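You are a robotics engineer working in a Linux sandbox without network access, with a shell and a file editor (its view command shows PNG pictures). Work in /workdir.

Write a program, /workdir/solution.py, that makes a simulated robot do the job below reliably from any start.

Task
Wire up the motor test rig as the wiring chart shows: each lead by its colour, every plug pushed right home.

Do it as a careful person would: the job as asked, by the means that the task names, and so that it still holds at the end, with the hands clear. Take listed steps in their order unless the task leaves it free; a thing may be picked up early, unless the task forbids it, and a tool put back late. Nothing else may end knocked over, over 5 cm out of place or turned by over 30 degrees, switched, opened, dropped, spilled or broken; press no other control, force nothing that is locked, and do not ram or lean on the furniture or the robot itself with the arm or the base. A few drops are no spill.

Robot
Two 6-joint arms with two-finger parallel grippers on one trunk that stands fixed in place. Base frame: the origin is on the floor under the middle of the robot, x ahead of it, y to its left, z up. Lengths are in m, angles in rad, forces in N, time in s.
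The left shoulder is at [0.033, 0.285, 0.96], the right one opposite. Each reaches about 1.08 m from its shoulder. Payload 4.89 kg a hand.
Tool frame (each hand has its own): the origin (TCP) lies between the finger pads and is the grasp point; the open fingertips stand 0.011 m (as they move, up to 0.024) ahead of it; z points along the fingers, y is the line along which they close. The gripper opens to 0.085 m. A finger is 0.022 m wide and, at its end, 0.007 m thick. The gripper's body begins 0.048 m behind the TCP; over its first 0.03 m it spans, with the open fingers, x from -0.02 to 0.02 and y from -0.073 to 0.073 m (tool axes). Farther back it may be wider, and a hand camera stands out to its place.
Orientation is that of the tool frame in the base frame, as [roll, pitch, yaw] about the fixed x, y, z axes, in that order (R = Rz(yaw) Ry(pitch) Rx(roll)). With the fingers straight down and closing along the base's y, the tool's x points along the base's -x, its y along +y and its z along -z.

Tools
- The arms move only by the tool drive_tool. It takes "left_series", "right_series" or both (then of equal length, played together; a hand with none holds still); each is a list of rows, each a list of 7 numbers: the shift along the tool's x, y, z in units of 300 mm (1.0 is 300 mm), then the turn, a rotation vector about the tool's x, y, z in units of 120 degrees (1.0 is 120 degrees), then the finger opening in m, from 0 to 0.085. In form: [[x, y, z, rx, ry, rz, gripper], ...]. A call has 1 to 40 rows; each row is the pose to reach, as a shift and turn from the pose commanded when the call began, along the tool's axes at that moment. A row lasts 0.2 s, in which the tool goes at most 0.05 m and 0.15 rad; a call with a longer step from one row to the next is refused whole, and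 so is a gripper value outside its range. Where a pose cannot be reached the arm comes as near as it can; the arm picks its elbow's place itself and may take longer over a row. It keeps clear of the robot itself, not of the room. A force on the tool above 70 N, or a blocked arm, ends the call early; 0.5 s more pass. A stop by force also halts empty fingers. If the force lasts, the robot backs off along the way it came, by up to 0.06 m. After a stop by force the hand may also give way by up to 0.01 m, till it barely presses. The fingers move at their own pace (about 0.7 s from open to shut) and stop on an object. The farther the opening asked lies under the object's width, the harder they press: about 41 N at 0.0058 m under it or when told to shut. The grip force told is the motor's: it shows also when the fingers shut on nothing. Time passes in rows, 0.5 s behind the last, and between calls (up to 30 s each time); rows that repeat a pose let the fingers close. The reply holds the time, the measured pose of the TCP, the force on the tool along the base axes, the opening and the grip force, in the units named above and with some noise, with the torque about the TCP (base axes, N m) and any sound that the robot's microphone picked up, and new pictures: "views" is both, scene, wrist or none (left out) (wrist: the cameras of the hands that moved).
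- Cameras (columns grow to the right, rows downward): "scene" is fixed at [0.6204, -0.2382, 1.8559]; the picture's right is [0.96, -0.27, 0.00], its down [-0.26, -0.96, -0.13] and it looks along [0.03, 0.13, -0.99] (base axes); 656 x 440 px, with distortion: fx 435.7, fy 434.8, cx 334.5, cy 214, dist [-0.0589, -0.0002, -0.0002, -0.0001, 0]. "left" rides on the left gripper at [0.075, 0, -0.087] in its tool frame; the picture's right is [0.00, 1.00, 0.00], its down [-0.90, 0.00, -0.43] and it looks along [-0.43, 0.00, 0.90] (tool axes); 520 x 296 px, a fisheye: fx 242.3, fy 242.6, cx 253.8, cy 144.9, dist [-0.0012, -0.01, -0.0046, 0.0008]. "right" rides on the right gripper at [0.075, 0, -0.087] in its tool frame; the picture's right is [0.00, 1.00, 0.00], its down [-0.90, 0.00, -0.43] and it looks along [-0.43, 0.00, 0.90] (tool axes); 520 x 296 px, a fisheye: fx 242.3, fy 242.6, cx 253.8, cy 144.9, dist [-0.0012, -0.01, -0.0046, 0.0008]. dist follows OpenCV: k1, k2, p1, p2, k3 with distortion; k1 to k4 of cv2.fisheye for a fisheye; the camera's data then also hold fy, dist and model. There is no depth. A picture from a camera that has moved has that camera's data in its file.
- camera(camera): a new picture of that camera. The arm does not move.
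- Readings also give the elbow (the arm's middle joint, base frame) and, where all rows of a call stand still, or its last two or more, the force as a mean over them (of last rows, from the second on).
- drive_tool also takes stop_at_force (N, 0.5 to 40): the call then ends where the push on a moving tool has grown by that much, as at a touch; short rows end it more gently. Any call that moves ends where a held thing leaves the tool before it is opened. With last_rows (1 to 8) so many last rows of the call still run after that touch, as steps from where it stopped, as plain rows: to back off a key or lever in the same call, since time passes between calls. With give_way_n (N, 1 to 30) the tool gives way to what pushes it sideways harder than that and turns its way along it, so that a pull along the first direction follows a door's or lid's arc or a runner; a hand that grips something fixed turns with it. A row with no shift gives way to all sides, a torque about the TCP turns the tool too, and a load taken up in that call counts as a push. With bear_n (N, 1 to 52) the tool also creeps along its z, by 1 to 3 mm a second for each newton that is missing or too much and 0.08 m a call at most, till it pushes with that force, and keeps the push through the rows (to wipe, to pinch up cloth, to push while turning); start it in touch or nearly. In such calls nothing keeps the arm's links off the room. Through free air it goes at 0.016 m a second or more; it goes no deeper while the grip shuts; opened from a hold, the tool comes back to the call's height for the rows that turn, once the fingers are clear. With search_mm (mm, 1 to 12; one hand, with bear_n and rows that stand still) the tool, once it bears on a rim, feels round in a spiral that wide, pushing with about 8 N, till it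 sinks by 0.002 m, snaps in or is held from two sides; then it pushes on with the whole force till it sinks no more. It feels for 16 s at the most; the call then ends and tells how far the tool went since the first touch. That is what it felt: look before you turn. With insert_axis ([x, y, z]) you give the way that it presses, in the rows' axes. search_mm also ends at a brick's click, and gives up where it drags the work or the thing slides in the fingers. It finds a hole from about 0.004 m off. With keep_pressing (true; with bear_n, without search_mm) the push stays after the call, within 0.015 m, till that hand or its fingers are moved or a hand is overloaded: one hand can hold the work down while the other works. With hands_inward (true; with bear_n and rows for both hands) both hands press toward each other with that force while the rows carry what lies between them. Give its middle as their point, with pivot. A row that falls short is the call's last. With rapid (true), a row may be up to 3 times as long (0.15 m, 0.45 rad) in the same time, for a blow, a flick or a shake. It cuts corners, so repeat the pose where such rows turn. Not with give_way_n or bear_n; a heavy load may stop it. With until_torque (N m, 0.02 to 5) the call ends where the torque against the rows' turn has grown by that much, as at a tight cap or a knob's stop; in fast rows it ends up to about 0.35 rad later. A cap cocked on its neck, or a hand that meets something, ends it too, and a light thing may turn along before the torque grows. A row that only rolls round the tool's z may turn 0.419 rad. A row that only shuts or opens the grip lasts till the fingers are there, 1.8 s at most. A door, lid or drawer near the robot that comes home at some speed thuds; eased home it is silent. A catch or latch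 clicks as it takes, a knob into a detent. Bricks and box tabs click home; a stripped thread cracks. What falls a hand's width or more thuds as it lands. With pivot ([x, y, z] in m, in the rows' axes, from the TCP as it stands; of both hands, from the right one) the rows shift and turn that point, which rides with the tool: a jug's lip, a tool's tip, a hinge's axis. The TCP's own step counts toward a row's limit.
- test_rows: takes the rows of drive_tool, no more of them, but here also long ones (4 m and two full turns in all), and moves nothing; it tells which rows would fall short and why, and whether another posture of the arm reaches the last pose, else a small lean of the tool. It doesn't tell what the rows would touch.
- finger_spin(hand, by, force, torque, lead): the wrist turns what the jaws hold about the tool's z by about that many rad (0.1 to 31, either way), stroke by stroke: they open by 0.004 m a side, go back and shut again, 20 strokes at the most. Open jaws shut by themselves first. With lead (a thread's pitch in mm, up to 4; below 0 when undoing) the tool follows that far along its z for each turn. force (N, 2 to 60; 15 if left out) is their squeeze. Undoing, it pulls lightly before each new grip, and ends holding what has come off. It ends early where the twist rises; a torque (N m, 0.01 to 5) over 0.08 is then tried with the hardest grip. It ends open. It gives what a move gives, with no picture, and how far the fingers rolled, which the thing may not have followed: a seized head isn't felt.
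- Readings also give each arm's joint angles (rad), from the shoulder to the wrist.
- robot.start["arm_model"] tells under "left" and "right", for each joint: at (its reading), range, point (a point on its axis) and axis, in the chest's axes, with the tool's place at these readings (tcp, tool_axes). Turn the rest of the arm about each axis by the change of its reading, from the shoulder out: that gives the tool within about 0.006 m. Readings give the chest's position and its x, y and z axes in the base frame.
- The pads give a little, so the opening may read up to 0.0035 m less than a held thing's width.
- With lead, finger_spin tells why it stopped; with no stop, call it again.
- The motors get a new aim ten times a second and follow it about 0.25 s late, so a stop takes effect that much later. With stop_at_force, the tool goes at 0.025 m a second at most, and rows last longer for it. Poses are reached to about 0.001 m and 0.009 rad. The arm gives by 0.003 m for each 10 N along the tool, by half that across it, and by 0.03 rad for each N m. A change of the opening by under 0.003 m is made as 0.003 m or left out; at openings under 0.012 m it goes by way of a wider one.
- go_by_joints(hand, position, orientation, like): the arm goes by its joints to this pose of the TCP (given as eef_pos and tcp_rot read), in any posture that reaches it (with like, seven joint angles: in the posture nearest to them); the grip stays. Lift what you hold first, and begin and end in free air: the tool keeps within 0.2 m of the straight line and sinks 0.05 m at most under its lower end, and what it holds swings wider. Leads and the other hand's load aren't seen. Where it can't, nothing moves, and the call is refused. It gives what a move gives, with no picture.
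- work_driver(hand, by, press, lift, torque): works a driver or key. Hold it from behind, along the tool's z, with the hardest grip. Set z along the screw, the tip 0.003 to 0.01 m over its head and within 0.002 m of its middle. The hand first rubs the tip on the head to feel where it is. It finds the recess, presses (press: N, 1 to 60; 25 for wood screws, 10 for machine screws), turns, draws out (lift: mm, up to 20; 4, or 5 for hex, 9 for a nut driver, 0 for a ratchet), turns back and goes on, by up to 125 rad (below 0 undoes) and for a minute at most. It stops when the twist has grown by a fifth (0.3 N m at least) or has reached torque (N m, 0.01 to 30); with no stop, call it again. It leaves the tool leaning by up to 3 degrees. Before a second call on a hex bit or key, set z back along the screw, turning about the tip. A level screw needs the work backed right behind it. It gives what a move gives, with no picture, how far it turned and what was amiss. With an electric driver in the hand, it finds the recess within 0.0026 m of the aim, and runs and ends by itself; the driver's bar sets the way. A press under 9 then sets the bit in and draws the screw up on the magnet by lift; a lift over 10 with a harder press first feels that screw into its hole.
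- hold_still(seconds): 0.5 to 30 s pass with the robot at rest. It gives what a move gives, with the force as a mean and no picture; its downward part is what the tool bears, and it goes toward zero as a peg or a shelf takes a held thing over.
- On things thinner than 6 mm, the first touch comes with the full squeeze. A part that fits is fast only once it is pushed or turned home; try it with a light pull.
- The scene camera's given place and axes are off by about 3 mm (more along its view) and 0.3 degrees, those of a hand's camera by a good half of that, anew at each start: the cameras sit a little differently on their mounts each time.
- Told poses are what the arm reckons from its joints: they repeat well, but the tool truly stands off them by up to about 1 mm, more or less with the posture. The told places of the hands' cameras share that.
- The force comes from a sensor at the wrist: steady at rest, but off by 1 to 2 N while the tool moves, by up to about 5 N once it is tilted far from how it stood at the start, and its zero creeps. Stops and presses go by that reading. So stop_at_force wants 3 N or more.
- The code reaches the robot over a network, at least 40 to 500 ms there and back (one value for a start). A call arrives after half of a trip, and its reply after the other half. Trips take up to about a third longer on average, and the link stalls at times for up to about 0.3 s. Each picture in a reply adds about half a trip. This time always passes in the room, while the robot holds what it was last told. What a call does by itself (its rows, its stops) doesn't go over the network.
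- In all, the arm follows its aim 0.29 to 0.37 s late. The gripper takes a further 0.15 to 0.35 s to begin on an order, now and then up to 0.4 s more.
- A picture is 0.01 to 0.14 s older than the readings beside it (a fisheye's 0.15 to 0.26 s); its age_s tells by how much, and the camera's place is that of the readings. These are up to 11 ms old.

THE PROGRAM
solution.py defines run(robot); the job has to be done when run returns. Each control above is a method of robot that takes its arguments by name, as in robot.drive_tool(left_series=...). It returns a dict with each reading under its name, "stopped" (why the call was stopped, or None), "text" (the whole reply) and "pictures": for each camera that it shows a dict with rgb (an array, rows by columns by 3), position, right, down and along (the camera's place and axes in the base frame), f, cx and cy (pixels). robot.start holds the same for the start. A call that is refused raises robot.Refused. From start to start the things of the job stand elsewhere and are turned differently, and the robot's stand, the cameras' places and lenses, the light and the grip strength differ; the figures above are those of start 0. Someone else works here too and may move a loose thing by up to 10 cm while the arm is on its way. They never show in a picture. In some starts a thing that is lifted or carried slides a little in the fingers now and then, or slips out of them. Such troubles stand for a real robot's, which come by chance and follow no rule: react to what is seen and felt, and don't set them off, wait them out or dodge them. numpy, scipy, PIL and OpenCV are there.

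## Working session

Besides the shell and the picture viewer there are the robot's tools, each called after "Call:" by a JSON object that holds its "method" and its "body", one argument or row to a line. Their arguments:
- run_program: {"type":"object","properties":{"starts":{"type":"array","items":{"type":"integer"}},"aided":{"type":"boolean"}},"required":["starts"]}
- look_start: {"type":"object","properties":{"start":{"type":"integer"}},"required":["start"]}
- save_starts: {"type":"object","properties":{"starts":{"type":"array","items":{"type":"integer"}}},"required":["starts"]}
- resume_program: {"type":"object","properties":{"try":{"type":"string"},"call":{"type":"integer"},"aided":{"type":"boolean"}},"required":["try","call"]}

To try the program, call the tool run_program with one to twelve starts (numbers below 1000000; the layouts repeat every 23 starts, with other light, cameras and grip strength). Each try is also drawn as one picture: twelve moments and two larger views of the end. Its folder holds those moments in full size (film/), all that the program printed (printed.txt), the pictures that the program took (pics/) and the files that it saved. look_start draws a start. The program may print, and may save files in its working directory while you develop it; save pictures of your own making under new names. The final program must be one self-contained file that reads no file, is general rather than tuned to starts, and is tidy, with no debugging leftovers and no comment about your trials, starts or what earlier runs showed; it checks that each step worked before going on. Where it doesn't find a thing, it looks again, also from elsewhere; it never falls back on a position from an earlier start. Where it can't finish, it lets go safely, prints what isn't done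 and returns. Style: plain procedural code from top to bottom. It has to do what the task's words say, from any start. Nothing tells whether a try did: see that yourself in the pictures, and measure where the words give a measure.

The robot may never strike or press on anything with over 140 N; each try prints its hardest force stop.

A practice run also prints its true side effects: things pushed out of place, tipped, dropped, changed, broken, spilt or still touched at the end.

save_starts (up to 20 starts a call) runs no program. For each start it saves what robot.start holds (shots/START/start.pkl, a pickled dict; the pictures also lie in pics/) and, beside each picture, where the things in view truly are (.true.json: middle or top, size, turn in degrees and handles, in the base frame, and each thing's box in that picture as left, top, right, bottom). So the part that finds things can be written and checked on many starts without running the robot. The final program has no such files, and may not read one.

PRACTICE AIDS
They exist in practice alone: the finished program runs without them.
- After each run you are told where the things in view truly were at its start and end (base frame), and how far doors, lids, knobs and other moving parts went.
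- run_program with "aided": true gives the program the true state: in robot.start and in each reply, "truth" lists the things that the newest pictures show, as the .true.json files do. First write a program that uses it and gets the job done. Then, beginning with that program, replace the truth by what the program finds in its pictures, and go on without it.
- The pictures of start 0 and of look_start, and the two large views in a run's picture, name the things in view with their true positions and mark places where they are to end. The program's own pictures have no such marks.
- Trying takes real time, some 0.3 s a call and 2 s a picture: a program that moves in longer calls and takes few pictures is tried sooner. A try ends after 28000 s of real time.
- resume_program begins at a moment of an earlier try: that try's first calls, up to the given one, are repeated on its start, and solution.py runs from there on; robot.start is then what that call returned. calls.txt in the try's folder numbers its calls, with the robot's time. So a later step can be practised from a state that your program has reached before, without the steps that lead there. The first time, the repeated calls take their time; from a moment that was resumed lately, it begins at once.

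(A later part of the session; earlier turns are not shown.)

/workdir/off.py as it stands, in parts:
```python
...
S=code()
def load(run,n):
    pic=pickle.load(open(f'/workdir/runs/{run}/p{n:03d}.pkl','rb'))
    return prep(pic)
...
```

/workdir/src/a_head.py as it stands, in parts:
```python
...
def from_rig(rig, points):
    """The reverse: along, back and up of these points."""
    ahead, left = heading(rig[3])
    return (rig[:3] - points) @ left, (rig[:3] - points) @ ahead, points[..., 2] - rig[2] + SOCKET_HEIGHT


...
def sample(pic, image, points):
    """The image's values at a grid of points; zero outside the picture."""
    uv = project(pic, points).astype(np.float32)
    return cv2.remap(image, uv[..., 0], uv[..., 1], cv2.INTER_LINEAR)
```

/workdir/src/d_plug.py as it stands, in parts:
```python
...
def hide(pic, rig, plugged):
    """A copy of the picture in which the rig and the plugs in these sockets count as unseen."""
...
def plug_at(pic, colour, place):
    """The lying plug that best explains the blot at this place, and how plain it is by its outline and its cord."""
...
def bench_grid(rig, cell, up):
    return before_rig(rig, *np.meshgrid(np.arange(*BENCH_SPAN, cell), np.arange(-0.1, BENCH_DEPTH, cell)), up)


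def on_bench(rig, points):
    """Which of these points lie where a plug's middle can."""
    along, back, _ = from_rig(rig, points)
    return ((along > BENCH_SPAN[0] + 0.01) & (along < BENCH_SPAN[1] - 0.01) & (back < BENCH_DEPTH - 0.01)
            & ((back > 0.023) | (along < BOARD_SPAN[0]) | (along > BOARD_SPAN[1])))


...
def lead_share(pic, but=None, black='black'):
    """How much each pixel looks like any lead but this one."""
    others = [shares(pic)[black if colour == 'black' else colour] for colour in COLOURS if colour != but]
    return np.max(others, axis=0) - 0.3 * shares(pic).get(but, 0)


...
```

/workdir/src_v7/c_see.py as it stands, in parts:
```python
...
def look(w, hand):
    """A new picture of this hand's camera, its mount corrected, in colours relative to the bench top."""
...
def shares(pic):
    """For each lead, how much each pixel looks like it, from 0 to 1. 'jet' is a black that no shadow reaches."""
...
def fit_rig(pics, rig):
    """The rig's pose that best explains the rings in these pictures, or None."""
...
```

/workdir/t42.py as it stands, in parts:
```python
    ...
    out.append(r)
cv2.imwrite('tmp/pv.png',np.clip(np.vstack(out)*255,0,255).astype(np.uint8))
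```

```bash
cd /workdir && cat src/c_see.py src/d_plug.py
```

```text
# ---------------------------------------------------------------- pictures

def look(w, hand):
    """A new picture of this hand's camera, its mount corrected, in colours relative to the bench top."""
    pic = dict(w.robot.camera(camera=hand)['pictures'][hand])
    u, _, vt = np.linalg.svd([pic['right'], pic['down'], pic['along']])
    pic['axes'] = u @ vt
    pic['tool'], pic['width'] = tool_pose(w, hand), opening(w, hand)
    pic['position'] = pic['position'] + pic['tool'][1] @ w.mount[hand]
    rgb = pic['rgb'].astype(np.float32) + 4
    rows, columns = rgb.shape[:2]
    pic['log'] = np.log(rgb / np.median(rgb[:int(0.57 * rows), columns // 6:-columns // 6].reshape(-1, 3), axis=0))
    pic['clear'] = past_the_fingers(pic)
    return pic


def past_the_fingers(pic):
    """The pixels that show the room, not the gripper or the lens's rim."""
    mask = np.zeros(pic['rgb'].shape[:2], np.uint8)
    cv2.circle(mask, (int(pic['cx']), int(pic['cy'])), int(0.98 * pic['f']), 1, -1)
    tcp, R = pic['tool']
    gap, tip = pic['width'] / 2, tip_reach(pic['width']) - 0.001
    finger = [(0, 0), (0.008, 0), (0.015, -0.012), (0.015, -0.04), (0, -0.04)]
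    link = [(0.003, -0.038), (0.033, -0.035), (0.06, -0.07), (0.003, -0.07)]
    for side in (-1, 1):
        for outline, half in ((finger, 0.011), (link, 0.016)):
            corners = np.array([(x, side * (gap + y), tip + z) for x in (-half, half) for y, z in outline])
            cv2.fillConvexPoly(mask, cv2.convexHull(project(pic, tcp + corners @ R.T).round().astype(np.int32)), 0)
    mask[-12:] = 0
    return cv2.erode(mask, np.ones((3, 3), np.uint8)) > 0


def mount_error(pics):
    """How far the camera stands off its told place, from the outline of its own open fingers."""
    pic = pics[-1]
    tcp, R = pic['tool']
    grey = np.median([p['rgb'].mean(axis=2) for p in pics], axis=0).astype(np.float32)
    edges = []
    for side in (-1, 1):
        y = side * (pic['width'] / 2 + 0.0003)
        for a, b, out in (((0.0096, y + side * 0.002, 0.01), (0.0096, y + side * 0.0055, 0.01), (0, 0, 1)),
                          ((0.006, y, 0.01), (-0.008, y, 0.01), (0, 0, 1)),
                          ((-0.0118, y, 0.006), (-0.0118, y, -0.016), (-1, 0, 0))):
            edges += [(p, np.subtract(b, a), out) for p in np.linspace(a, b, 6)]
    points, alongs, outs = np.array(edges).transpose(1, 0, 2)

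    def pixels(p, mm):
        return project(pic, tcp + (p - mm / 1000) @ R.T)

    mm = np.zeros(3)
    for reach in (10, 4, 3):
        uv = pixels(points, mm)
        t = pixels(points + 0.05 * alongs, mm) - uv
        n = np.c_[-t[:, 1], t[:, 0]] / np.linalg.norm(t, axis=1)[:, None]
        n *= np.sign(np.sum(n * (pixels(points + 0.001 * outs, mm) - uv), axis=1))[:, None]
        s = np.arange(-reach, reach + 0.01, 0.25)
        q = (uv[:, None] + s[None, :, None] * n[:, None]).astype(np.float32)
        profiles = cv2.remap(grey, q[..., 0], q[..., 1], cv2.INTER_CUBIC)
        slope = np.gradient(cv2.GaussianBlur(profiles, (0, 1), 2), axis=1)
        weight = np.clip(slope - 0.6 * slope.max(axis=1, keepdims=True), 0, None) + 1e-9
        seen = uv + n * (weight @ s / weight.sum(axis=1))[:, None]
        mm = least_squares(lambda x: np.r_[np.sum((pixels(points, x) - seen) * n, axis=1), 0.15 * x],
                           mm, loss='cauchy', f_scale=0.5).x
    return mm / 1000


def hues_of(pic, blur):
    logs = cv2.GaussianBlur(pic['log'], (0, 0), blur)
    return logs[..., 0] - logs[..., 1], logs[..., 1] - logs[..., 2], logs.max(axis=2)


def closed(image, size):
    return cv2.morphologyEx(image, cv2.MORPH_CLOSE, cv2.getStructuringElement(cv2.MORPH_ELLIPSE, (size, size)))


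def shares(pic):
    """For each lead, how much each pixel looks like it, from 0 to 1. 'jet' is a black that no shadow reaches."""
    if 'shares' not in pic:
        rg, gb, light = hues_of(pic, 0.6)
        out = {}
        for colour, hue in HUES.items():
            size = np.hypot(*hue)
            along, across = (rg * hue[0] + gb * hue[1]) / size, np.abs(rg * hue[1] - gb * hue[0]) / size
            out[colour] = (np.clip(along / (0.85 * size), 0, 1)
                           * np.clip(1.6 - across / (0.07 + 0.3 * np.abs(along)), 0, 1))
        out['black'] = (np.clip((0.8 - np.exp(light - closed(light, 37))) / 0.36, 0, 1)
                        * np.clip((0.42 - np.hypot(rg + 0.05, gb + 0.17)) / 0.15, 0, 1))
        darkest = cv2.GaussianBlur(pic['log'], (0, 0), 0.6).min(axis=2)
        out['jet'] = np.clip(np.maximum(0.8 - np.exp(light - closed(darkest, 13)),
                                        0.7 - np.exp(light - closed(darkest, 25))) / 0.3, 0, 1)
        pic['shares'] = {colour: share.astype(np.float32) for colour, share in out.items()}
    return pic['shares']


# ---------------------------------------------------------------- the rig

def ring_blobs(pic):
    rg, gb, _ = hues_of(pic, 0.8)
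    out = {}
    for colour, mask in (('red', rg > 0.4), ('green', (rg < -0.3) & (gb > 0.05))):
        _, _, stats, middles = cv2.connectedComponentsWithStats((mask & pic['clear']).astype(np.uint8))
        out[colour] = middles[(stats[:, 4] >= 8) & (stats[:, 4] <= 900)]
    return out


def guess_rig(pics):
    """Take each two red spots for each two red sockets, and keep the pose that explains most spots."""
    blobs = [ring_blobs(pic) for pic in pics]
    reds = [place for place, colour in zip(RING_PLACES, RING_COLOURS) if colour == 'red']
    best, best_score = None, 6
    for pic, spots in zip(pics, blobs):
        downs = [d / -d[2] for d in rays(pic, spots['red']) if d[2] < -0.1]
        for d1, d2 in [(d1, d2) for d1 in downs for d2 in downs if d1[1] > d2[1]]:
            yaw = np.arctan2(d2[0] - d1[0], d1[1] - d2[1])
            for a, b in [(a, b) for a in reds for b in reds if a < b and abs(yaw) < 0.7]:
                drop = (b - a) / np.linalg.norm(d1 - d2)
                rig = np.r_[pic['position'] + drop * d1 + a * heading(yaw)[1], yaw]
                score = sum(max(0, 1 - (np.linalg.norm(found[colour] - uv, axis=1).min() / 5) ** 2)
                            for other, found in zip(pics, blobs)
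                            for uv, colour in zip(project(other, sockets_of(rig)), RING_COLOURS)
                            if len(found.get(colour, ())))
                if score > best_score:
                    best, best_score = rig, score
    return best


def find_ring(pic, near, yaw):
    """The pixel of the middle of the socket ring near this point, or None."""
    cell, n, k = 0.0005, 36, 24
    g = np.arange(-n, n + 1) * cell
    left = heading(yaw)[1]
    grid = near + g[None, :, None] * left + g[:, None, None] * UP
    if sample(pic, pic['clear'].astype(np.float32), grid).min() < 0.5:
        return None
    patch = sample(pic, np.exp(pic['log']), grid)
    r = np.hypot(g[None], g[:, None])
    face = np.median(patch[(r > 0.012) & (r < 0.016)], axis=0)
    ink = np.median(patch[(r > 0.003) & (r < 0.007)], axis=0) - face
    share = np.clip((patch - face) @ ink / max(ink @ ink, 0.01), -0.2, 1.2).astype(np.float32)
    r = r[n - k:n + k + 1, n - k:n + k + 1]
    rim = np.where((r > 0.006) & (r < 0.012), np.clip((0.009 - r) / 0.001, -1, 1), 0)
    rim = np.where(rim > 0, rim / rim[rim > 0].sum(), rim / -rim[rim < 0].sum()).astype(np.float32)
    score = cv2.matchTemplate(share, rim, cv2.TM_CCORR)
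    j, i = np.unravel_index(np.argmax(score), score.shape)
    if score[j, i] < 0.4 or min(i, j) == 0 or max(i, j) == len(score) - 1:
        return None
    across, up = [at - (n - k) + 0.5 * (a - c) / min(a - 2 * b + c, -1e-9)
                  for at, (a, b, c) in ((i, score[j, i - 1:i + 2]), (j, score[j - 1:j + 2, i]))]
    return project(pic, near + cell * (across * left + up * UP))


def fit_rig(pics, rig):
    """The rig's pose that best explains the rings in these pictures, or None."""
    ahead, left = heading(rig[3])
    for _ in range(2):
        seen = [(pic, i, find_ring(pic, socket, rig[3])) for pic in pics for i, socket in enumerate(sockets_of(rig))
                if abs((socket - pic['position']) @ left) < 1.1 * (socket - pic['position']) @ ahead]
        seen = [s for s in seen if s[2] is not None]
        if len({i for _, i, _ in seen}) < 4:
            return None
        fit = least_squares(lambda x: np.concatenate([project(pic, sockets_of(x)[i]) - uv for pic, i, uv in seen]),
                            rig, loss='soft_l1', f_scale=0.5)
        rig = fit.x
    return rig if np.median(np.abs(fit.fun)) < 1 else None


def wire_rows(pic, rig):
    """How many lines across the chart meet its wires in each order, counting those that meet all ten."""
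    votes = Counter()
    along, rise = np.meshgrid(np.arange(-0.1, 0.7, 0.001), np.arange(-0.12, 0.14, 0.001))
    for slant in np.arange(-0.08, 0.081, 0.02):
        height = rise + slant * (along - 0.3)
        grid = before_rig(rig, along, -0.28 - 0.55 * height, 0.135 + 0.83 * height)
        sheet = cv2.GaussianBlur(sample(pic, np.exp(pic['log']), grid), (0, 0), 1)
        ink = 1 - sheet / (cv2.morphologyEx(sheet, cv2.MORPH_CLOSE, np.ones((1, 17))) + 1e-6)
        for row in ink * sample(pic, pic['clear'].astype(np.float32), grid)[..., None]:
            peaks = find_peaks(row.max(axis=1), height=0.25, distance=8)[0]
            wires = [COLOURS[k] for k in np.argmax(row[peaks] @ INKS.T, axis=1)]
            if sorted(wires) == sorted(2 * COLOURS):
                votes[tuple(wires)] += 1
    return votes


# ---------------------------------------------------------------- the plugs

def placed(plug, part):
    return plug[:3] + part @ axes_of(*plug[3:]).T


def outside_by(pic, corners, pixels):
    """How many pixels these lie outside the outline of a convex solid."""
    uv = cv2.convexHull(project(pic, corners).astype(np.float32))[:, 0].astype(float)
    t = np.roll(uv, -1, axis=0) - uv
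    n = np.c_[t[:, 1], -t[:, 0]] / (np.linalg.norm(t, axis=1)[:, None] + 1e-9)
    return (n @ pixels.T - np.sum(n * uv, axis=1)[:, None]).max(axis=0)


def off_plug(pic, plug, pixels):
    return np.minimum(outside_by(pic, placed(plug, BODY), pixels), outside_by(pic, placed(plug, SLEEVE), pixels))


def plug_pixels(pic, colour, plug, margin):
    """The pixels round a plug, their share of its colour, and their weight (low where another lead covers them)."""
    rows, columns = pic['clear'].shape
    scale = pic['f'] / np.linalg.norm(plug[:3] - pic['position'])
    u, v = project(pic, plug[:3])
    r = 1.3 * scale * (0.035 + margin)
    us, vs = np.meshgrid(np.arange(max(0, int(u - r)), min(columns, int(u + r))),
                         np.arange(max(0, int(v - r)), min(rows, int(v + r))))
    pixels = np.c_[us.ravel(), vs.ravel()][pic['clear'][vs.ravel(), us.ravel()]]
    off = off_plug(pic, plug, pixels)
    ends = np.minimum(outside_by(pic, placed(plug, NOSE), pixels), outside_by(pic, placed(plug, TAIL), pixels))
    pixels = pixels[(off < margin * scale + 1.5) & ((ends > 0.5) | (off < 0) | (margin > 0.01))]
    at = pixels[:, 1], pixels[:, 0]
    other = np.max([shares(pic)[c][at] for c in HUES if c != colour], axis=0)
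    return pixels, shares(pic)[colour][at], np.clip(1.3 - 2 * other, 0.15, 1)


def fit_plug(pics, colour, guess, spread):
    """The plug's pose whose outline fits these pictures, and the overlap in each.

    spread: how far it may lie from the guess, along its own axes and in yaw and pitch.
    """
    unit = np.diag([0.001, 0.001, 0.001, 0.03, 0.03])
    prior = 0.7 * np.diag(unit) / spread
    unit[:3, :3] *= 0
    unit[:3, :3] += 0.001 * axes_of(guess[3]).T
    x = np.zeros(5)
    for margin, soft in ((0.007, 1.2), (0.005, 0.65)):
        views = [(pic, *plug_pixels(pic, colour, guess + x @ unit, margin)) for pic in pics]

        def drawn(x, pic, pixels):
            return 0.5 - 0.5 * np.tanh(off_plug(pic, guess + x @ unit, pixels) / (2 * soft))

        def misfit(x):
            return np.concatenate([(drawn(x, pic, pixels) - share) * weight
                                   for pic, pixels, share, weight in views] + [prior * x])

        def slopes(x):
            here = misfit(x)
            return np.array([(misfit(x + 0.05 * e) - here) / 0.05 for e in np.eye(5)]).T

        x = x + least_squares(lambda d: misfit(x + d), np.zeros(5), lambda d: slopes(x + d),
                              max_nfev=12, ftol=1e-3, x_scale=3.0).x
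    overlaps = [np.minimum(drawn(x, pic, pixels), share) @ weight
                / max(np.maximum(drawn(x, pic, pixels), share) @ weight, 50)
                for pic, pixels, share, weight in views]
    return guess + x @ unit, min(overlaps)


def hide(pic, rig, plugged):
    """A copy of the picture in which the rig and the plugs in these sockets count as unseen."""
    mask = pic['clear'].astype(np.uint8)
    solids = [before_rig(rig, *box((along, along + 0.033), (-0.1, 0.002), (0.012, 0.08)).T)
              for along in -0.03 + 0.033 * np.arange(20)]
    solids += [placed(in_socket(rig, i), box((-0.033, 0.02), (-0.0095, 0.0095), (-0.0095, 0.0095))) for i in plugged]
    for corners in solids:
        cv2.fillConvexPoly(mask, cv2.convexHull(project(pic, corners).round().astype(np.int32)), 0)
    return dict(pic, shares=shares(pic), clear=mask > 0)


def plug_at(pic, colour, place):
    """The lying plug that best explains the blot at this place, and how plain it is by its outline and its cord."""
    pixels, share, weight = plug_pixels(pic, colour, np.r_[place, 0, 0], 0.025)
    trials = [np.r_[place + shift * heading(yaw)[0], yaw, 0]
              for yaw in np.arange(-12, 12) * np.pi / 12 for shift in (-0.004, 0.002, 0.008)]
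    trials.sort(key=lambda t: -(share - 0.5) * weight @ (off_plug(pic, t, pixels) < 0))
    other_way = next(t for t in trials if np.cos(t[3] - trials[0][3]) < 0)
    fits = [fit_plug([pic], colour, t, [0.02, 0.02, 0.0003, 1, 0.01]) for t in (trials[0], other_way)]
    return max(((plug, overlap + LINK * len(trace_cord([pic], colour, plug, 24))) for plug, overlap in fits),
               key=lambda fit: fit[1])


def bench_grid(rig, cell, up):
    return before_rig(rig, *np.meshgrid(np.arange(*BENCH_SPAN, cell), np.arange(-0.1, BENCH_DEPTH, cell)), up)


def on_bench(rig, points):
    """Which of these points lie where a plug's middle can."""
    along, back, _ = from_rig(rig, points)
    return ((along > BENCH_SPAN[0] + 0.01) & (along < BENCH_SPAN[1] - 0.01) & (back < BENCH_DEPTH - 0.01)
            & ((back > 0.023) | (along < BOARD_SPAN[0]) | (along > BOARD_SPAN[1])))


def find_plugs(pic, colour, rig):
    """The loose plugs of this colour in a picture, as (pose, plainness)."""
    cell = 0.002
    grid = bench_grid(rig, cell, HALF_WIDTH)
    own = sample(pic, shares(pic)[colour] * pic['clear'], grid) > 0.5
    covered = sample(pic, lead_share(pic), grid) > 0.4
    seen = own | covered & (cv2.morphologyEx(own.astype(np.uint8), cv2.MORPH_CLOSE, np.ones((5, 5))) > 0)
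    sight = pic['position'] - grid
    seen &= np.linalg.norm(sight, axis=2) < 1.8 * sight[..., 2]
    depth = cell * cv2.GaussianBlur(cv2.distanceTransform(seen.astype(np.uint8), cv2.DIST_L2, 5), (0, 0), 2.5)
    peaks = (depth > 0.003) & (depth < 0.014) & (depth >= cv2.dilate(depth, np.ones((11, 11)))) & on_bench(rig, grid)
    fits = [plug_at(pic, colour, place) for place in grid[peaks][np.argsort(-depth[peaks])][:5]]
    return [(plug, plainness) for plug, plainness in fits if plainness > 0.72 and on_bench(rig, plug[:3])]


def loose_plugs(pics, colour, rig):
    """The loose plugs of this colour in these pictures, the plainest first."""
    plugs = []
    for plug, _ in sorted((f for pic in pics for f in find_plugs(pic, colour, rig)), key=lambda f: -f[1]):
        if all(np.linalg.norm(plug[:3] - p[:3]) > 0.014 for p in plugs):
            plugs.append(np.r_[plug[:3], wrap(plug[3]), 0])
    return plugs


def gap_at(pic, colour, rig, index):
    """How far the plug in this socket stands out from home; None if there is none."""
    pic = hide(pic, rig, [])
    fits = [fit_plug([pic], colour, in_socket(rig, index, PIN - gap), [0.01, 0.0007, 0.0001, 0.04, 0.005])
            for gap in (0.0, 0.008)]
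    plug, overlap = max(fits, key=lambda fit: fit[1])
    gap = from_rig(rig, plug[:3])[1] - HALF_LENGTH
    return gap if overlap > 0.6 and abs(gap) < PIN else None


# ---------------------------------------------------------------- what is in the way

def lead_share(pic, but=None, black='black'):
    """How much each pixel looks like any lead but this one."""
    others = [shares(pic)[black if colour == 'black' else colour] for colour in COLOURS if colour != but]
    return np.max(others, axis=0) - 0.3 * shares(pic).get(but, 0)


def sees(pic, points):
    return sample(pic, pic['clear'].astype(np.float32), points) > 0.9


def as_seen(pics, images, points):
    """The values at a grid of points in the image of the nearest camera that sees them; 0 where none does."""
    far = [np.linalg.norm(points - pic['position'], axis=-1) + 10 * ~sees(pic, points) for pic in pics]
    values = [sample(pic, image, points) * sees(pic, points) for pic, image in zip(pics, images)]
    return np.choose(np.argmin(far, axis=0), values)


def in_all(pics, images, points):
    """Which points show in the image of the nearest camera that sees them, and about there in the others' too."""
    about = [(sample(pic, cv2.dilate(image, np.ones((3, 3))), points) > 0.25) | ~sees(pic, points)
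             for pic, image in zip(pics, images)]
    return (as_seen(pics, images, points) > 0.35) & np.all(about, axis=0)


def cord_share(pic, colour):
    return (shares(pic)[colour] + shares(pic)['jet' if colour == 'black' else colour]) / 2


def trace_cord(pics, colour, plug, links):
    """Points a link apart along the cord from this plug's tail: the smoothest line on its colour, or under others."""
    own = [np.minimum(1.5 * cord_share(pic, colour), 1) for pic in pics]
    covered = [np.minimum(0.6 * lead_share(pic, colour, 'jet'), 0.4) for pic in pics]
    evidence = np.maximum(own, covered)
    turns = np.linspace(-0.5, 0.5, 9)
    paths, yaws, scores = placed(plug, np.array([[[-0.031, 0, -0.004]]])), plug[3:4] + np.pi, np.zeros(1)
    for _ in range(links):
        yaws = yaws[:, None] + turns
        points = paths[:, -1:] + LINK * np.stack([np.cos(yaws), np.sin(yaws), 0 * yaws], axis=-1)
        scores = scores[:, None] + as_seen(pics, evidence, points) - 2 * turns ** 2
        points, yaws, scores = points.reshape(-1, 3), yaws.ravel(), scores.ravel()
        order = np.argsort(-scores)
        states = np.c_[points / 0.0015, yaws / 0.2][order].round()
        keep = order[np.sort(np.unique(states, axis=0, return_index=True)[1])[:150]]
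        paths = np.concatenate([paths[keep // len(turns)], points[keep, None]], axis=1)
        yaws, scores = yaws[keep], scores[keep]
    return paths[0, :np.argmax(np.cumsum(as_seen(pics, own, paths[:1])[0] - 0.3)) + 1]


def cord_ends(w, pics, colour):
    """Poses for a plug at the places where this lead's cord thickens or goes out of sight."""
    grid = bench_grid(w.rig, 0.002, 0.003)
    own = in_all(pics, [cord_share(pic, colour) for pic in pics], grid)
    thick = cv2.GaussianBlur(own.astype(np.float32), (0, 0), 2) > 0.7
    points = grid[own & (cv2.dilate(thick.astype(np.uint8), np.ones((7, 7))) == 0)]
    near = np.linalg.norm(points[:, None] - points, axis=2) < 0.04
    outward = (points - near @ points / near.sum(axis=1)[:, None]) * (near.sum(axis=1) > 8)[:, None]
    ends = []
    for k in np.argsort(-np.linalg.norm(outward, axis=1)):
        yaw = np.arctan2(outward[k, 1], outward[k, 0])
        end = np.r_[points[k] + 0.03 * heading(yaw)[0] + 0.004 * UP, yaw, 0]
        if (np.linalg.norm(outward[k]) > 0.013 and from_rig(w.rig, end[:3])[1] < BENCH_DEPTH - 0.04
                and all(np.linalg.norm(end[:3] - other[:3]) > 0.02 for other in ends)):
            ends.append(end)
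    return ends


def edge_crossings(w, pics, colour):
    """Holds on this lead's cord wherever it runs on over the bench's front edge."""
    backs = BENCH_DEPTH - np.arange(0.02, 0.06, 0.002)
    grid = before_rig(w.rig, *np.meshgrid(np.arange(-0.1, 0.7, 0.002), backs), 0.003)
    own = as_seen(pics, [cord_share(pic, colour) for pic in pics], grid) > 0.35
    labels = cv2.connectedComponents(own.astype(np.uint8))[1]
    holds = []
    for label in set(labels[0]) & set(labels[-1]) - {0}:
        outer, inner = (grid[row, labels[row] == label].mean(axis=0) for row in (0, -1))
        holds.append(np.r_[(outer + inner) / 2 + 0.004 * UP, np.arctan2(*(inner - outer)[1::-1]), 0])
    return holds


def room_map(w, pics, colour, moving=None):
    """How far each place on the bench lies from all leads, save this one's stretch that is to move (or all of it)."""
    grid = bench_grid(w.rig, ROOM_CELL, 0.003)
    stays = moving is not None and np.linalg.norm(grid[..., None, :2] - moving[:, :2], axis=-1).min(axis=-1) > 0.014
    taken = np.zeros(grid.shape[:2], bool)
    for pic in pics:
        taken |= as_seen([pic], [lead_share(pic, colour, 'jet')], grid) > 0.25
        taken |= (as_seen([pic], [cord_share(pic, colour)], grid) > 0.35) & stays
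    return ROOM_CELL * cv2.distanceTransform((~taken).astype(np.uint8), cv2.DIST_L2, 5)


def room_at(w, room, points):
    along, back, _ = from_rig(w.rig, points)
    row, column = (back + 0.1) / ROOM_CELL, (along - BENCH_SPAN[0]) / ROOM_CELL
    return room[tuple(np.clip(np.round(v).astype(int), 0, n - 1) for v, n in zip((row, column), room.shape))]


def cords_near(pics, colour, plug):
    """The points that other cords take up round a plug: along it, across it, and above the bench.

    The first picture is the one taken from straight behind the plug.
    """
    points = box(np.arange(-0.05, 0.0601, 0.0025), np.arange(-13, 14) * 0.0025, np.arange(0.002, 0.05, 0.004))
    grid = placed(plug, points - HALF_WIDTH * UP).reshape(27, -1, 3)
    taken = in_all(pics, [lead_share(pic, black='jet') for pic in pics], grid).ravel()
    foreign = in_all(pics[:1], [lead_share(pics[0], colour, 'jet')], grid).ravel()
    foreign &= outside_by(pics[0], placed(plug, NOSE), project(pics[0], grid.reshape(-1, 3))) > 1.5
    return points[taken & ((np.abs(points[:, 1]) > 0.011) | foreign & (points[:, 0] < 0.018))]


def has_room(w, pose):
    """Whether the gripper, ajar, can come straight down to this pose past the rig, its plugs and the furniture."""
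    points = pose[0] + GRIPPER @ pose[1].T
    along, back, up = from_rig(w.rig, points)
    rig = (along > BOARD_SPAN[0]) & (along < BOARD_SPAN[1]) & (
        (back < 0.017) & (up < 0.017) | (back < 0.004) & (up < 0.084) | (back < -0.02) & (up < 0.13))
    plugs = [(np.abs(along - RING_PLACES[index]) < 0.011) & (back < 0.052) & (up < SOCKET_HEIGHT + 0.011)
             for index in w.plugged]
    return not np.any([rig, *plugs, near_furniture(w, points)])
```

```bash
cd /workdir && cat > fm.py <<'EOF'
import sys, json, glob, cv2, numpy as np
# fm.py RUN cols scale n... : montage of a final run's pictures ; no n -> list
run = sys.argv[1]
files = sorted(glob.glob(f'runs/{run}/pics/*.json'))
if len(sys.argv) == 2:
    for f in files:
        d = json.load(open(f)); n = f.split('/')[-1][:-5]
        print(n[:5], np.round(d['position'], 2).tolist(), end=' | ')
    sys.exit()
cols, scale = int(sys.argv[2]), float(sys.argv[3])
ims = []
for n in sys.argv[4:]:
    f = glob.glob(f'runs/{run}/pics/{int(n):03d}_*.png')[0]
    im = cv2.resize(cv2.imread(f), None, fx=scale, fy=scale, interpolation=cv2.INTER_CUBIC)
    cv2.putText(im, f.split('/')[-1][:5], (5, 18), 0, 0.6, (0, 255, 255), 2)
    ims.append(im)
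while len(ims) % cols: ims.append(ims[0] * 0)
cv2.imwrite('tmp/pv.png', np.vstack([np.hstack(ims[i:i + cols]) for i in range(0, len(ims), cols)]))
EOF
python3 - <<'EOF'
import json,glob,numpy as np
out=[]
for f in sorted(glob.glob('/workdir/runs/020_start1009/pics/*_right.json')):
    d=json.load(open(f))
    if d['position'][2]>1.03: out.append(f.split('/')[-1][:3])
print(out)
EOF
```

```text
['000', '003', '017', '042', '066', '090', '115', '142', '161', '181', '189', '208', '223', '245', '263', '266', '270', '280', '283', '286', '289', '299', '302', '305', '308', '318', '321', '324', '327', '336', '354', '372', '394', '507', '524', '546', '570', '624', '627', '630', '635', '638', '641', '647', '650', '653', '658', '661', '664', '669', '672', '675', '680', '683', '686', '692', '695', '698', '703', '706', '709', '714', '717', '720', '725', '728']
```

```bash
cd /workdir && python3 fm.py 020_start1009 3 1.0 17 161 181 189 208 223 245 263 280 299 318 336 354 372 394
```

```text
(no output)
```

View /workdir/tmp/pv.png

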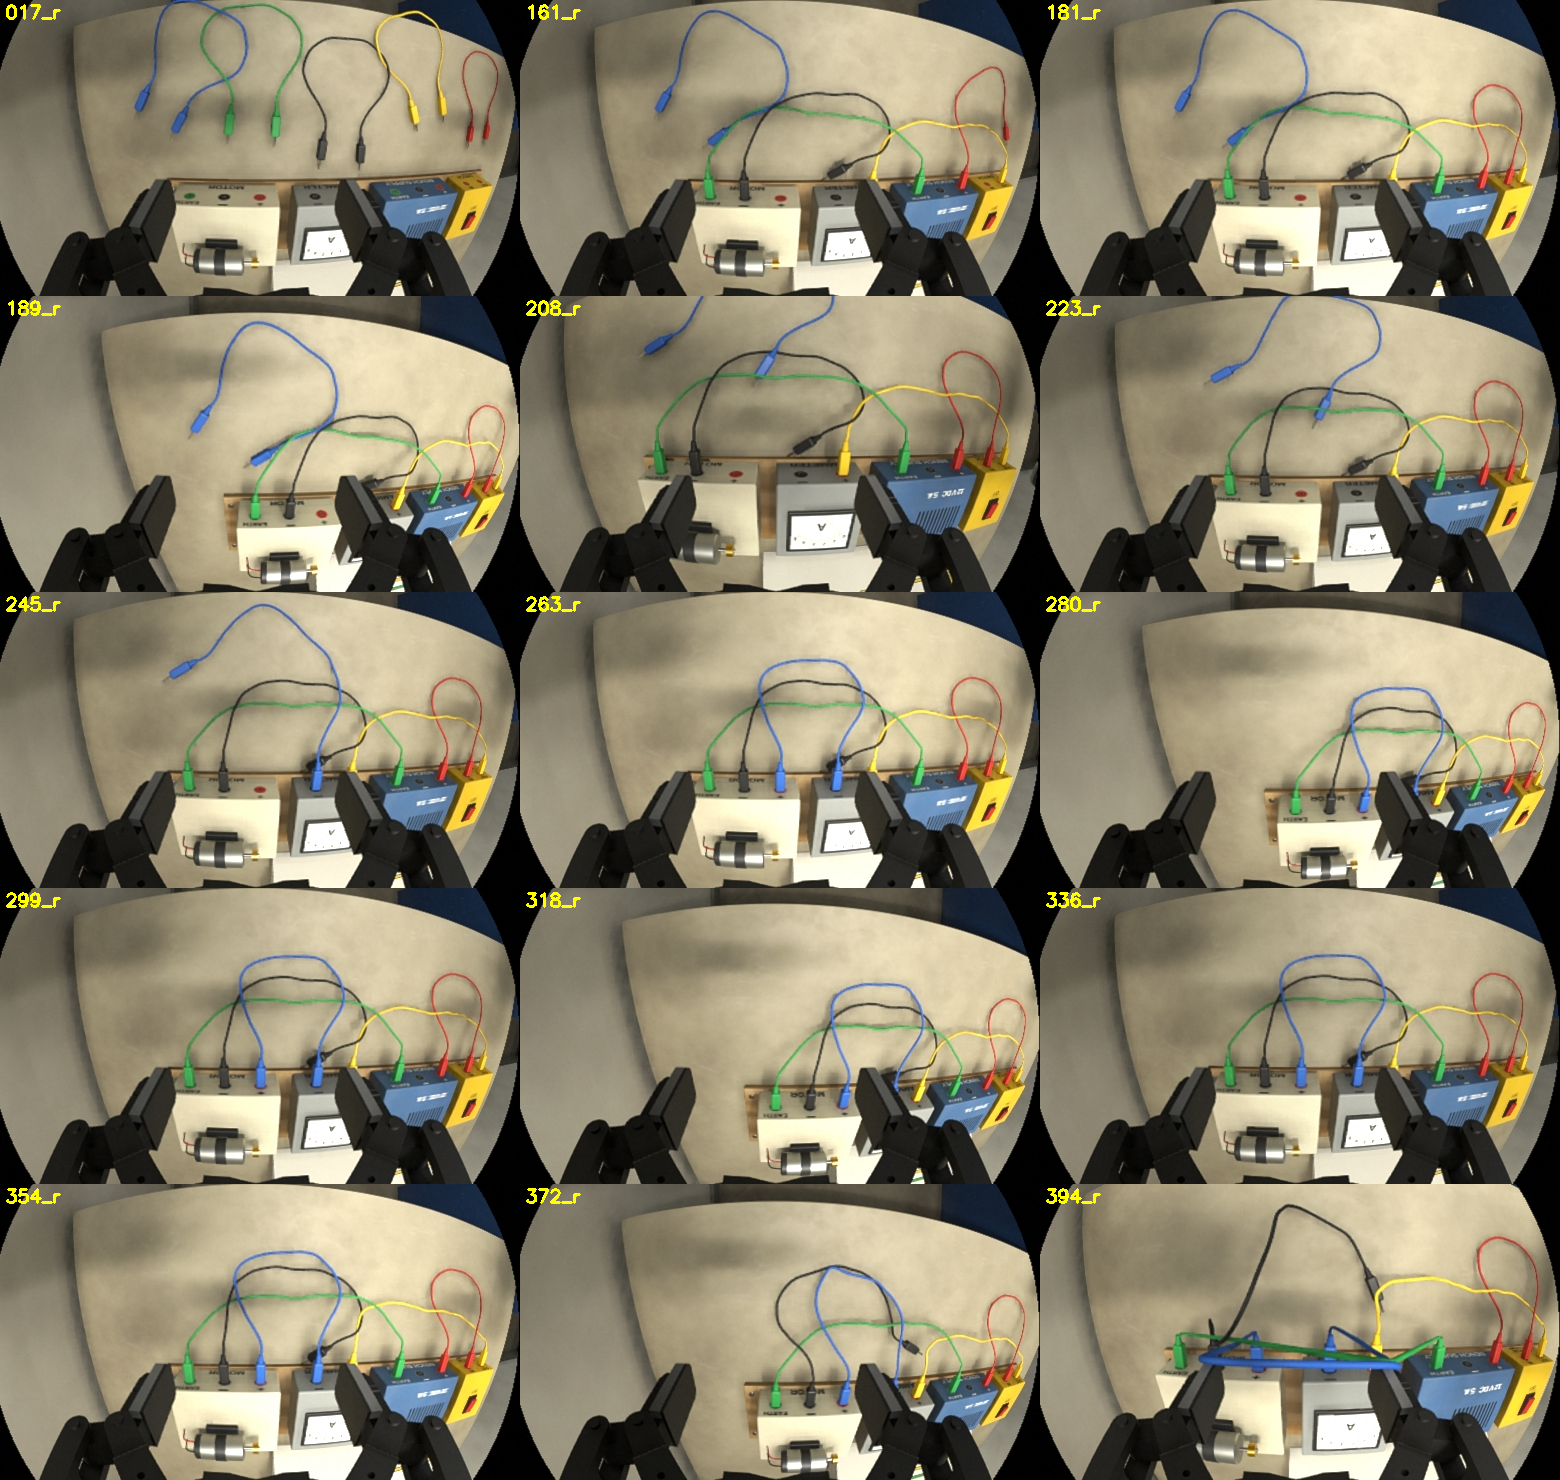

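```bash
cd /workdir && ls runs/020_start1009/pics/*.png | sed 's/.*\///; s/.png//' | awk -F_ '$1>=370 && $1<=640 {printf "%s%s ", $1, substr($2,1,1)}'; echo; sed -n 330,380p runs/020_start1009/calls.txt | tr '\n' ';'
```

```text
371l 372r 377r 393l 394r 400r 413l 415l 417l 419r 422l 424l 426l 429r 438r 442r 445r 447r 449r 459r 464l 473l 477l 480l 482r 484r 487r 489l 491l 493r 495r 498r 502r 504r 506l 507r 512r 523l 524r 527r 531r 537r 543r 545l 546r 549r 554r 569l 570r 573r 580r 585r 592r 595l 597l 599l 602r 604r 606l 608l 610l 612r 615r 617r 619r 621r 623l 624r 626l 627r 629l 630r 634l 635r 637l 638r 640l 
330 640.2 s drive_tool;331 640.4 s camera;332 642.8 s drive_tool;333 644.6 s drive_tool;334 647.3 s drive_tool;335 649.0 s drive_tool;336 650.8 s drive_tool;337 652.9 s drive_tool;338 655.2 s drive_tool;339 657.1 s drive_tool;340 659.0 s drive_tool;341 660.3 s drive_tool;342 663.9 s drive_tool;343 665.8 s drive_tool;344 667.7 s drive_tool;345 672.1 s drive_tool;346 672.3 s camera;347 672.7 s camera;348 674.4 s drive_tool;349 676.8 s drive_tool;350 678.3 s drive_tool;351 682.2 s drive_tool;352 683.7 s drive_tool;353 683.9 s camera;354 687.6 s drive_tool;355 689.4 s drive_tool;356 692.1 s drive_tool;357 694.3 s drive_tool;358 696.1 s drive_tool;359 697.4 s drive_tool;360 701.3 s drive_tool;361 703.1 s drive_tool;362 705.0 s drive_tool;363 708.7 s drive_tool;364 710.2 s drive_tool;365 710.4 s camera;366 712.6 s drive_tool;367 712.8 s camera;368 715.1 s drive_tool;369 715.3 s camera;370 719.6 s drive_tool;371 719.8 s camera;372 724.4 s drive_tool;373 725.9 s drive_tool;374 726.1 s camera;375 728.0 s drive_tool;376 728.2 s camera;377 730.4 s drive_tool;378 730.5 s camera;379 735.1 s drive_tool;380 735.3 s camera;
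```

```bash
cd /workdir && python3 fm.py 020_start1009 3 1.0 372 377 393 394 400 413 419 438 459 473 507 524 546 570 624
```

```text
(no output)
```

View /workdir/tmp/pv.png

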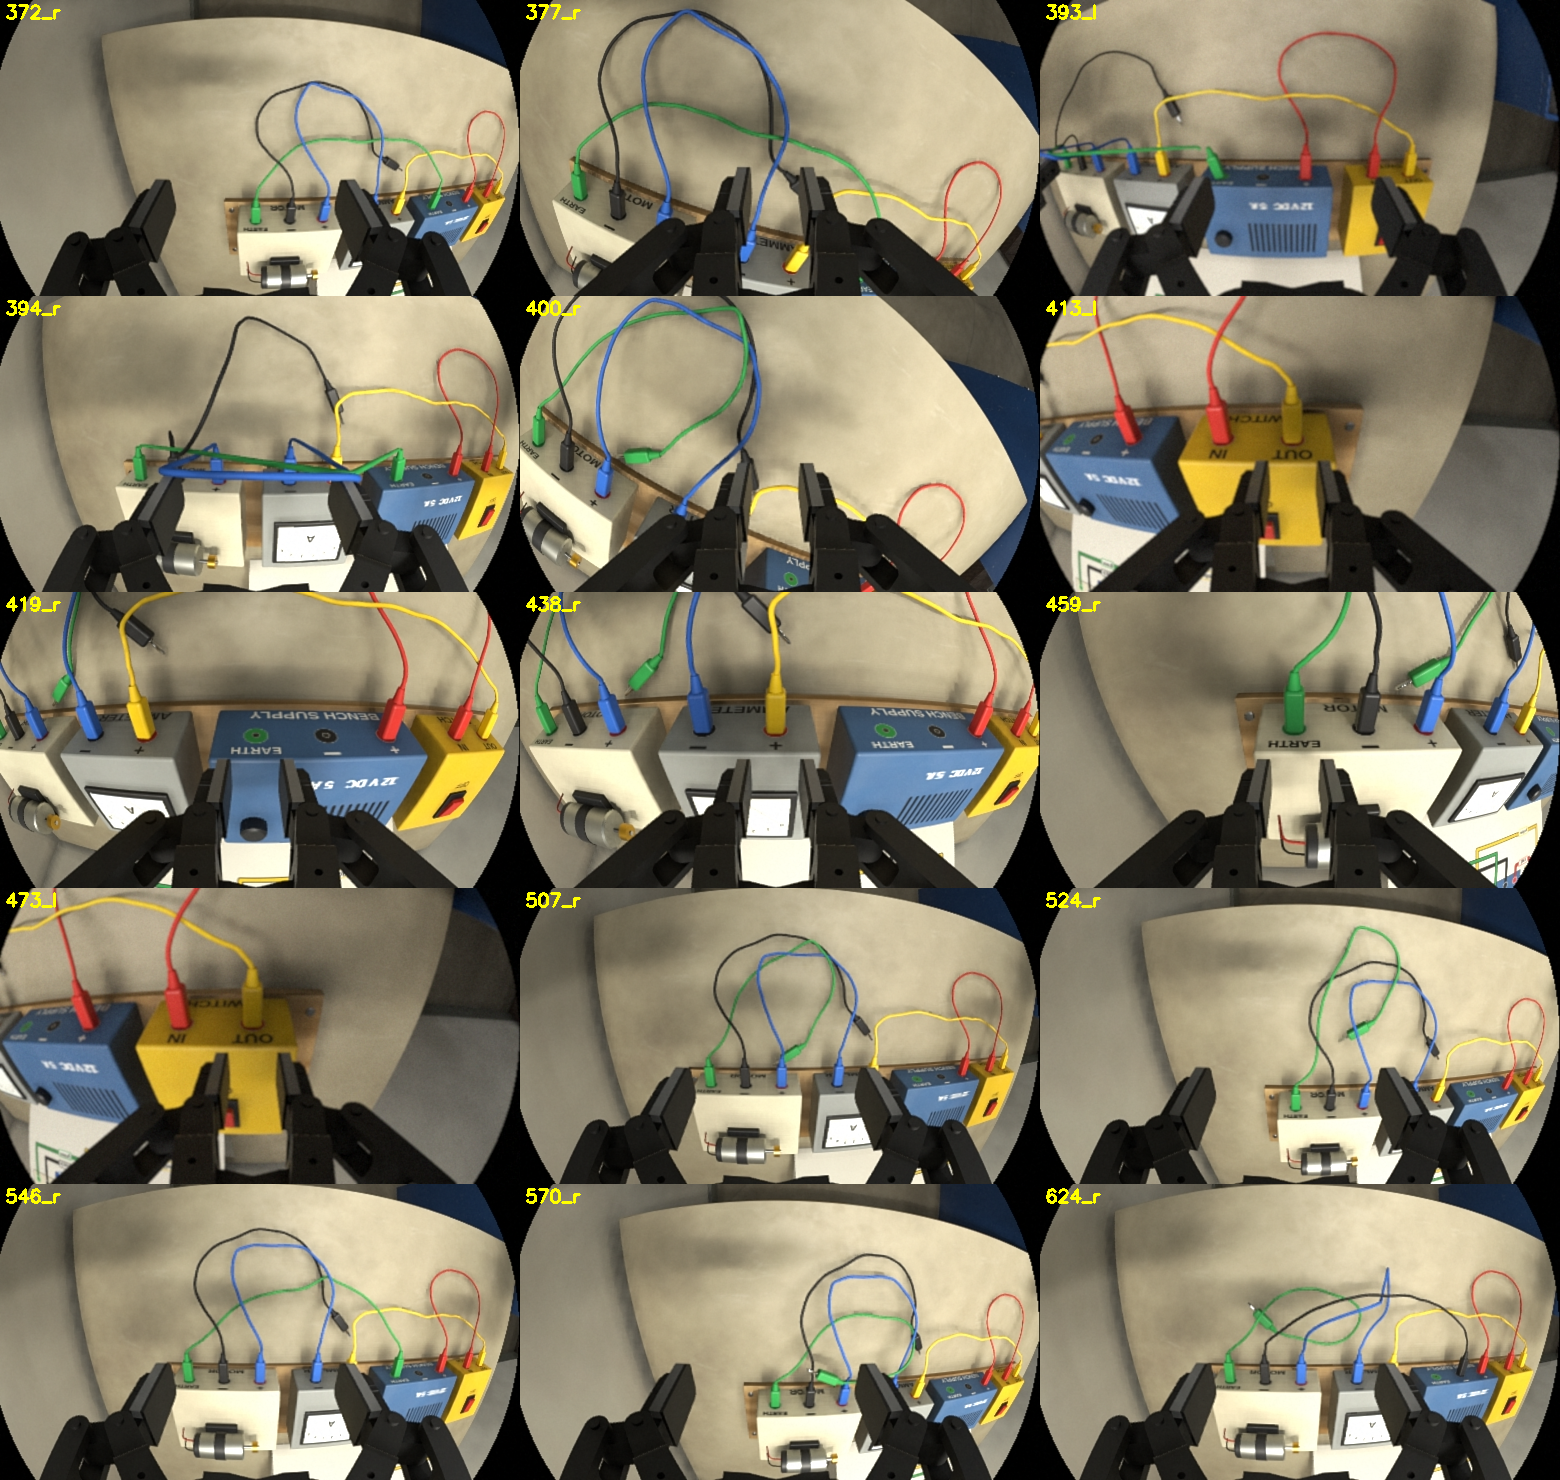

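```bash
cd /workdir && cat off.py && cat > fo.py <<'EOF'
# offline loader for final runs (png + json)
import json, glob, cv2, numpy as np
from types import SimpleNamespace
from scipy.spatial.transform import Rotation
from off import S
CAM = np.array([[0, 1, 0], [-0.9, 0, -0.43], [-0.43, 0, 0.9]]); u, _, vt = np.linalg.svd(CAM); CAM = u @ vt
def fpic(run, n, width=0.085, mount=(0, 0, 0)):
    f = glob.glob(f'runs/{run}/pics/{int(n):03d}_*.png')[0]
    d = json.load(open(f[:-4] + '.json')); hand = f[:-4].split('_')[-1]
    d['rgb'] = cv2.imread(f)[..., ::-1]; d['position'] = np.array(d['position'])
    A = np.array([d['right'], d['down'], d['along']]); u, _, vt = np.linalg.svd(A); A = u @ vt
    R = A.T @ CAM; p = d['position'] - R @ [0.075, 0, -0.087]
    now = {hand + '_eef_pos': p, hand + '_tcp_rot': Rotation.from_matrix(R).as_euler('xyz'), hand + '_gripper_width': width}
    w = SimpleNamespace(now=now, mount={hand: np.array(mount)}, robot=SimpleNamespace(camera=lambda camera: {'pictures': {hand: d}}))
    return S.look(w, hand)
EOF
cat > t45.py <<'EOF'
from fo import *
np.set_printoptions(suppress=True, precision=3, linewidth=200)
run='020_start1009'
rig=np.array([0.8714,0.2477,0.7918,0])
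near=[fpic(run,n) for n in (7,10)]
rig=S.fit_rig(near,np.array([0.8614,0.2477,0.7918,0])); print(rig)
for colour,ns,plugged in (('black',(161,181,189,208,223,245,263,280,336),{0,1,2,4,5,8,9}),('green',(624,627,630,635,638),set(range(10))-{4})):
  for n in ns:
    pic=S.hide(fpic(run,n),rig,plugged)
    cell=0.002; grid=S.bench_grid(rig,cell,S.HALF_WIDTH)
    own = S.sample(pic, S.shares(pic)[colour] * pic['clear'], grid) > 0.5
    covered = S.sample(pic, S.lead_share(pic), grid) > 0.4
    seen = own | covered & (cv2.morphologyEx(own.astype(np.uint8), cv2.MORPH_CLOSE, np.ones((5, 5))) > 0)
    sight = pic['position'] - grid
    seen &= np.linalg.norm(sight, axis=2) < 1.8 * sight[..., 2]
    depth = cell * cv2.GaussianBlur(cv2.distanceTransform(seen.astype(np.uint8), cv2.DIST_L2, 5), (0, 0), 2.5)
    peaks = (depth > 0.003) & (depth < 0.014) & (depth >= cv2.dilate(depth, np.ones((11, 11))))
    print(colour,n)
    for place,d in zip(grid[peaks],depth[peaks]):
        plug,pl=S.plug_at(pic,colour,place)
        print('   ',place,round(float(d),4),S.on_bench(rig,place),'->',plug,round(pl,2),np.round(S.from_rig(rig,plug[:3]),3))
EOF
python3 t45.py
```

```text
"""offline helpers: load saved pictures into the form look() gives"""
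import pickle, importlib.util, numpy as np, cv2, glob, types
def code():
    src=''.join(open(f).read() for f in sorted(glob.glob('/workdir/src/[a-y]_*.py')))
    m=types.ModuleType('S'); exec(compile(src,'S','exec'),m.__dict__); return m
S=code()
def load(run,n):
    pic=pickle.load(open(f'/workdir/runs/{run}/p{n:03d}.pkl','rb'))
    return prep(pic)
def prep(pic):
    rgb=pic['rgb'].astype(np.float32)+4
    rows,columns=rgb.shape[:2]
    pic['log']=np.log(rgb/np.median(rgb[:int(0.57*rows),columns//6:-columns//6].reshape(-1,3),axis=0))
    pic['clear']=S.past_the_fingers(pic)
    return pic
def truths(pic,colour=None):
    out=[]
    for t in pic['truth']:
        if t['name'].endswith('plug') and (colour is None or t['name'].startswith(colour)):
            yaw=np.radians(t.get('yaw',0)+90)
            out.append((t['name'].split()[0],np.r_[np.array(t['centre'])-0.009*S.axes_of(yaw)[:,0],S.wrap(yaw),0],t))
    return out
def zoom(pic,p,r=45,k=6):
    u,v=S.project(pic,p).round().astype(int)
    im=cv2.copyMakeBorder(pic['rgb'][...,::-1].copy(),200,200,200,200,0)[v-r+200:v+r+200,u-r+200:u+r+200]
    return cv2.resize(im,None,fx=k,fy=k,interpolation=cv2.INTER_CUBIC),(lambda uv:((uv-[u-r,v-r]+0.5)*k).round().astype(np.int32))
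def draw(im,f,pic,plug,col=(255,0,255)):
    A=S.axes_of(*plug[3:])
    for part in (S.BODY,S.SLEEVE):
        cv2.polylines(im,[cv2.convexHull(f(S.project(pic,plug[:3]+part@A.T)))],True,col,1)
    cv2.polylines(im,[f(S.project(pic,plug[:3]+np.outer([.016,.036],A[:,0])))],False,col,1)
def old(s,name,hand):
    import data
    from scipy.spatial.transform import Rotation
    d=data.survey(s,name); pic=dict(d['pictures'][hand])
    u,_,vt=np.linalg.svd([pic['right'],pic['down'],pic['along']]); pic['axes']=u@vt
    pic['tool']=np.array(d[hand+'_eef_pos']),Rotation.from_euler('xyz',d[hand+'_tcp_rot']).as_matrix(); pic['width']=d[hand+'_gripper_width']
    pic['position']=np.array(pic['position'])
    return prep(pic)
RIGS=pickle.load(open('/workdir/rigs.pkl','rb'))
[ 0.861  0.248  0.794 -0.   ]
black 161
    [ 0.835 -0.146  0.749] 0.0078 True -> [ 0.838 -0.148  0.749 -1.054  0.   ] 0.88 [0.396 0.022 0.007]
black 181
    [ 0.841 -0.152  0.749] 0.0078 False -> [ 0.839 -0.149  0.749 -1.036 -0.   ] 0.87 [0.397 0.021 0.007]
black 189
black 208
    [ 0.839 -0.15   0.749] 0.005 False -> [ 0.838 -0.15   0.749 -0.98  -0.001] 0.96 [0.398 0.022 0.007]
black 223
    [ 0.837 -0.146  0.749] 0.0074 True -> [ 0.839 -0.149  0.749 -1.08  -0.   ] 0.9 [0.397 0.022 0.007]
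black 245
    [ 0.843 -0.112  0.749] 0.0064 False -> [ 0.838 -0.119  0.749  0.997  0.001] 0.65 [0.367 0.022 0.007]
    [ 0.841 -0.162  0.749] 0.0067 False -> [ 0.839 -0.153  0.749 -1.191 -0.   ] 0.68 [0.401 0.022 0.007]
    [ 0.831 -0.132  0.749] 0.0042 True -> [ 0.836 -0.148  0.749 -1.222 -0.001] 0.67 [0.397 0.024 0.007]
black 263
    [ 0.843 -0.112  0.749] 0.0057 False -> [ 0.838 -0.119  0.749  1.003  0.001] 0.66 [0.367 0.022 0.007]
    [ 0.843 -0.162  0.749] 0.0069 False -> [ 0.837 -0.147  0.749  2.054  0.   ] 0.69 [0.395 0.024 0.007]
    [ 0.831 -0.132  0.749] 0.0041 True -> [ 0.837 -0.148  0.749 -1.206 -0.001] 0.67 [0.396 0.024 0.007]
black 280
    [ 0.839 -0.108  0.749] 0.008 False -> [ 0.837 -0.122  0.749 -1.324 -0.002] 0.68 [0.37  0.024 0.007]
black 336
    [ 0.843 -0.162  0.749] 0.0066 False -> [ 0.84  -0.153  0.749 -1.169 -0.   ] 0.7 [0.401 0.021 0.007]
    [ 0.841 -0.11   0.749] 0.0051 False -> [ 0.834 -0.12   0.749  1.209  0.001] 0.64 [0.368 0.026 0.007]
    [ 0.831 -0.136  0.749] 0.0042 True -> [ 0.837 -0.149  0.749 -1.194 -0.001] 0.68 [0.397 0.024 0.007]
green 624
    [ 0.775 -0.304  0.749] 0.0062 True -> [ 0.776 -0.302  0.749 -2.4    0.001] 0.96 [0.55  0.085 0.007]
green 627
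    [ 0.779 -0.298  0.749] 0.0058 True -> [ 0.776 -0.301  0.749 -2.402  0.001] 0.93 [0.55  0.085 0.007]
green 630
    [ 0.773 -0.304  0.749] 0.0055 True -> [ 0.775 -0.302  0.749 -2.404  0.   ] 0.98 [0.55  0.085 0.007]
green 635
    [ 0.773 -0.304  0.749] 0.006 True -> [ 0.776 -0.301  0.749 -2.414  0.   ] 0.96 [0.549 0.085 0.007]
green 638
    [ 0.779 -0.298  0.749] 0.0058 True -> [ 0.776 -0.301  0.749 -2.404  0.001] 0.91 [0.549 0.084 0.007]
```

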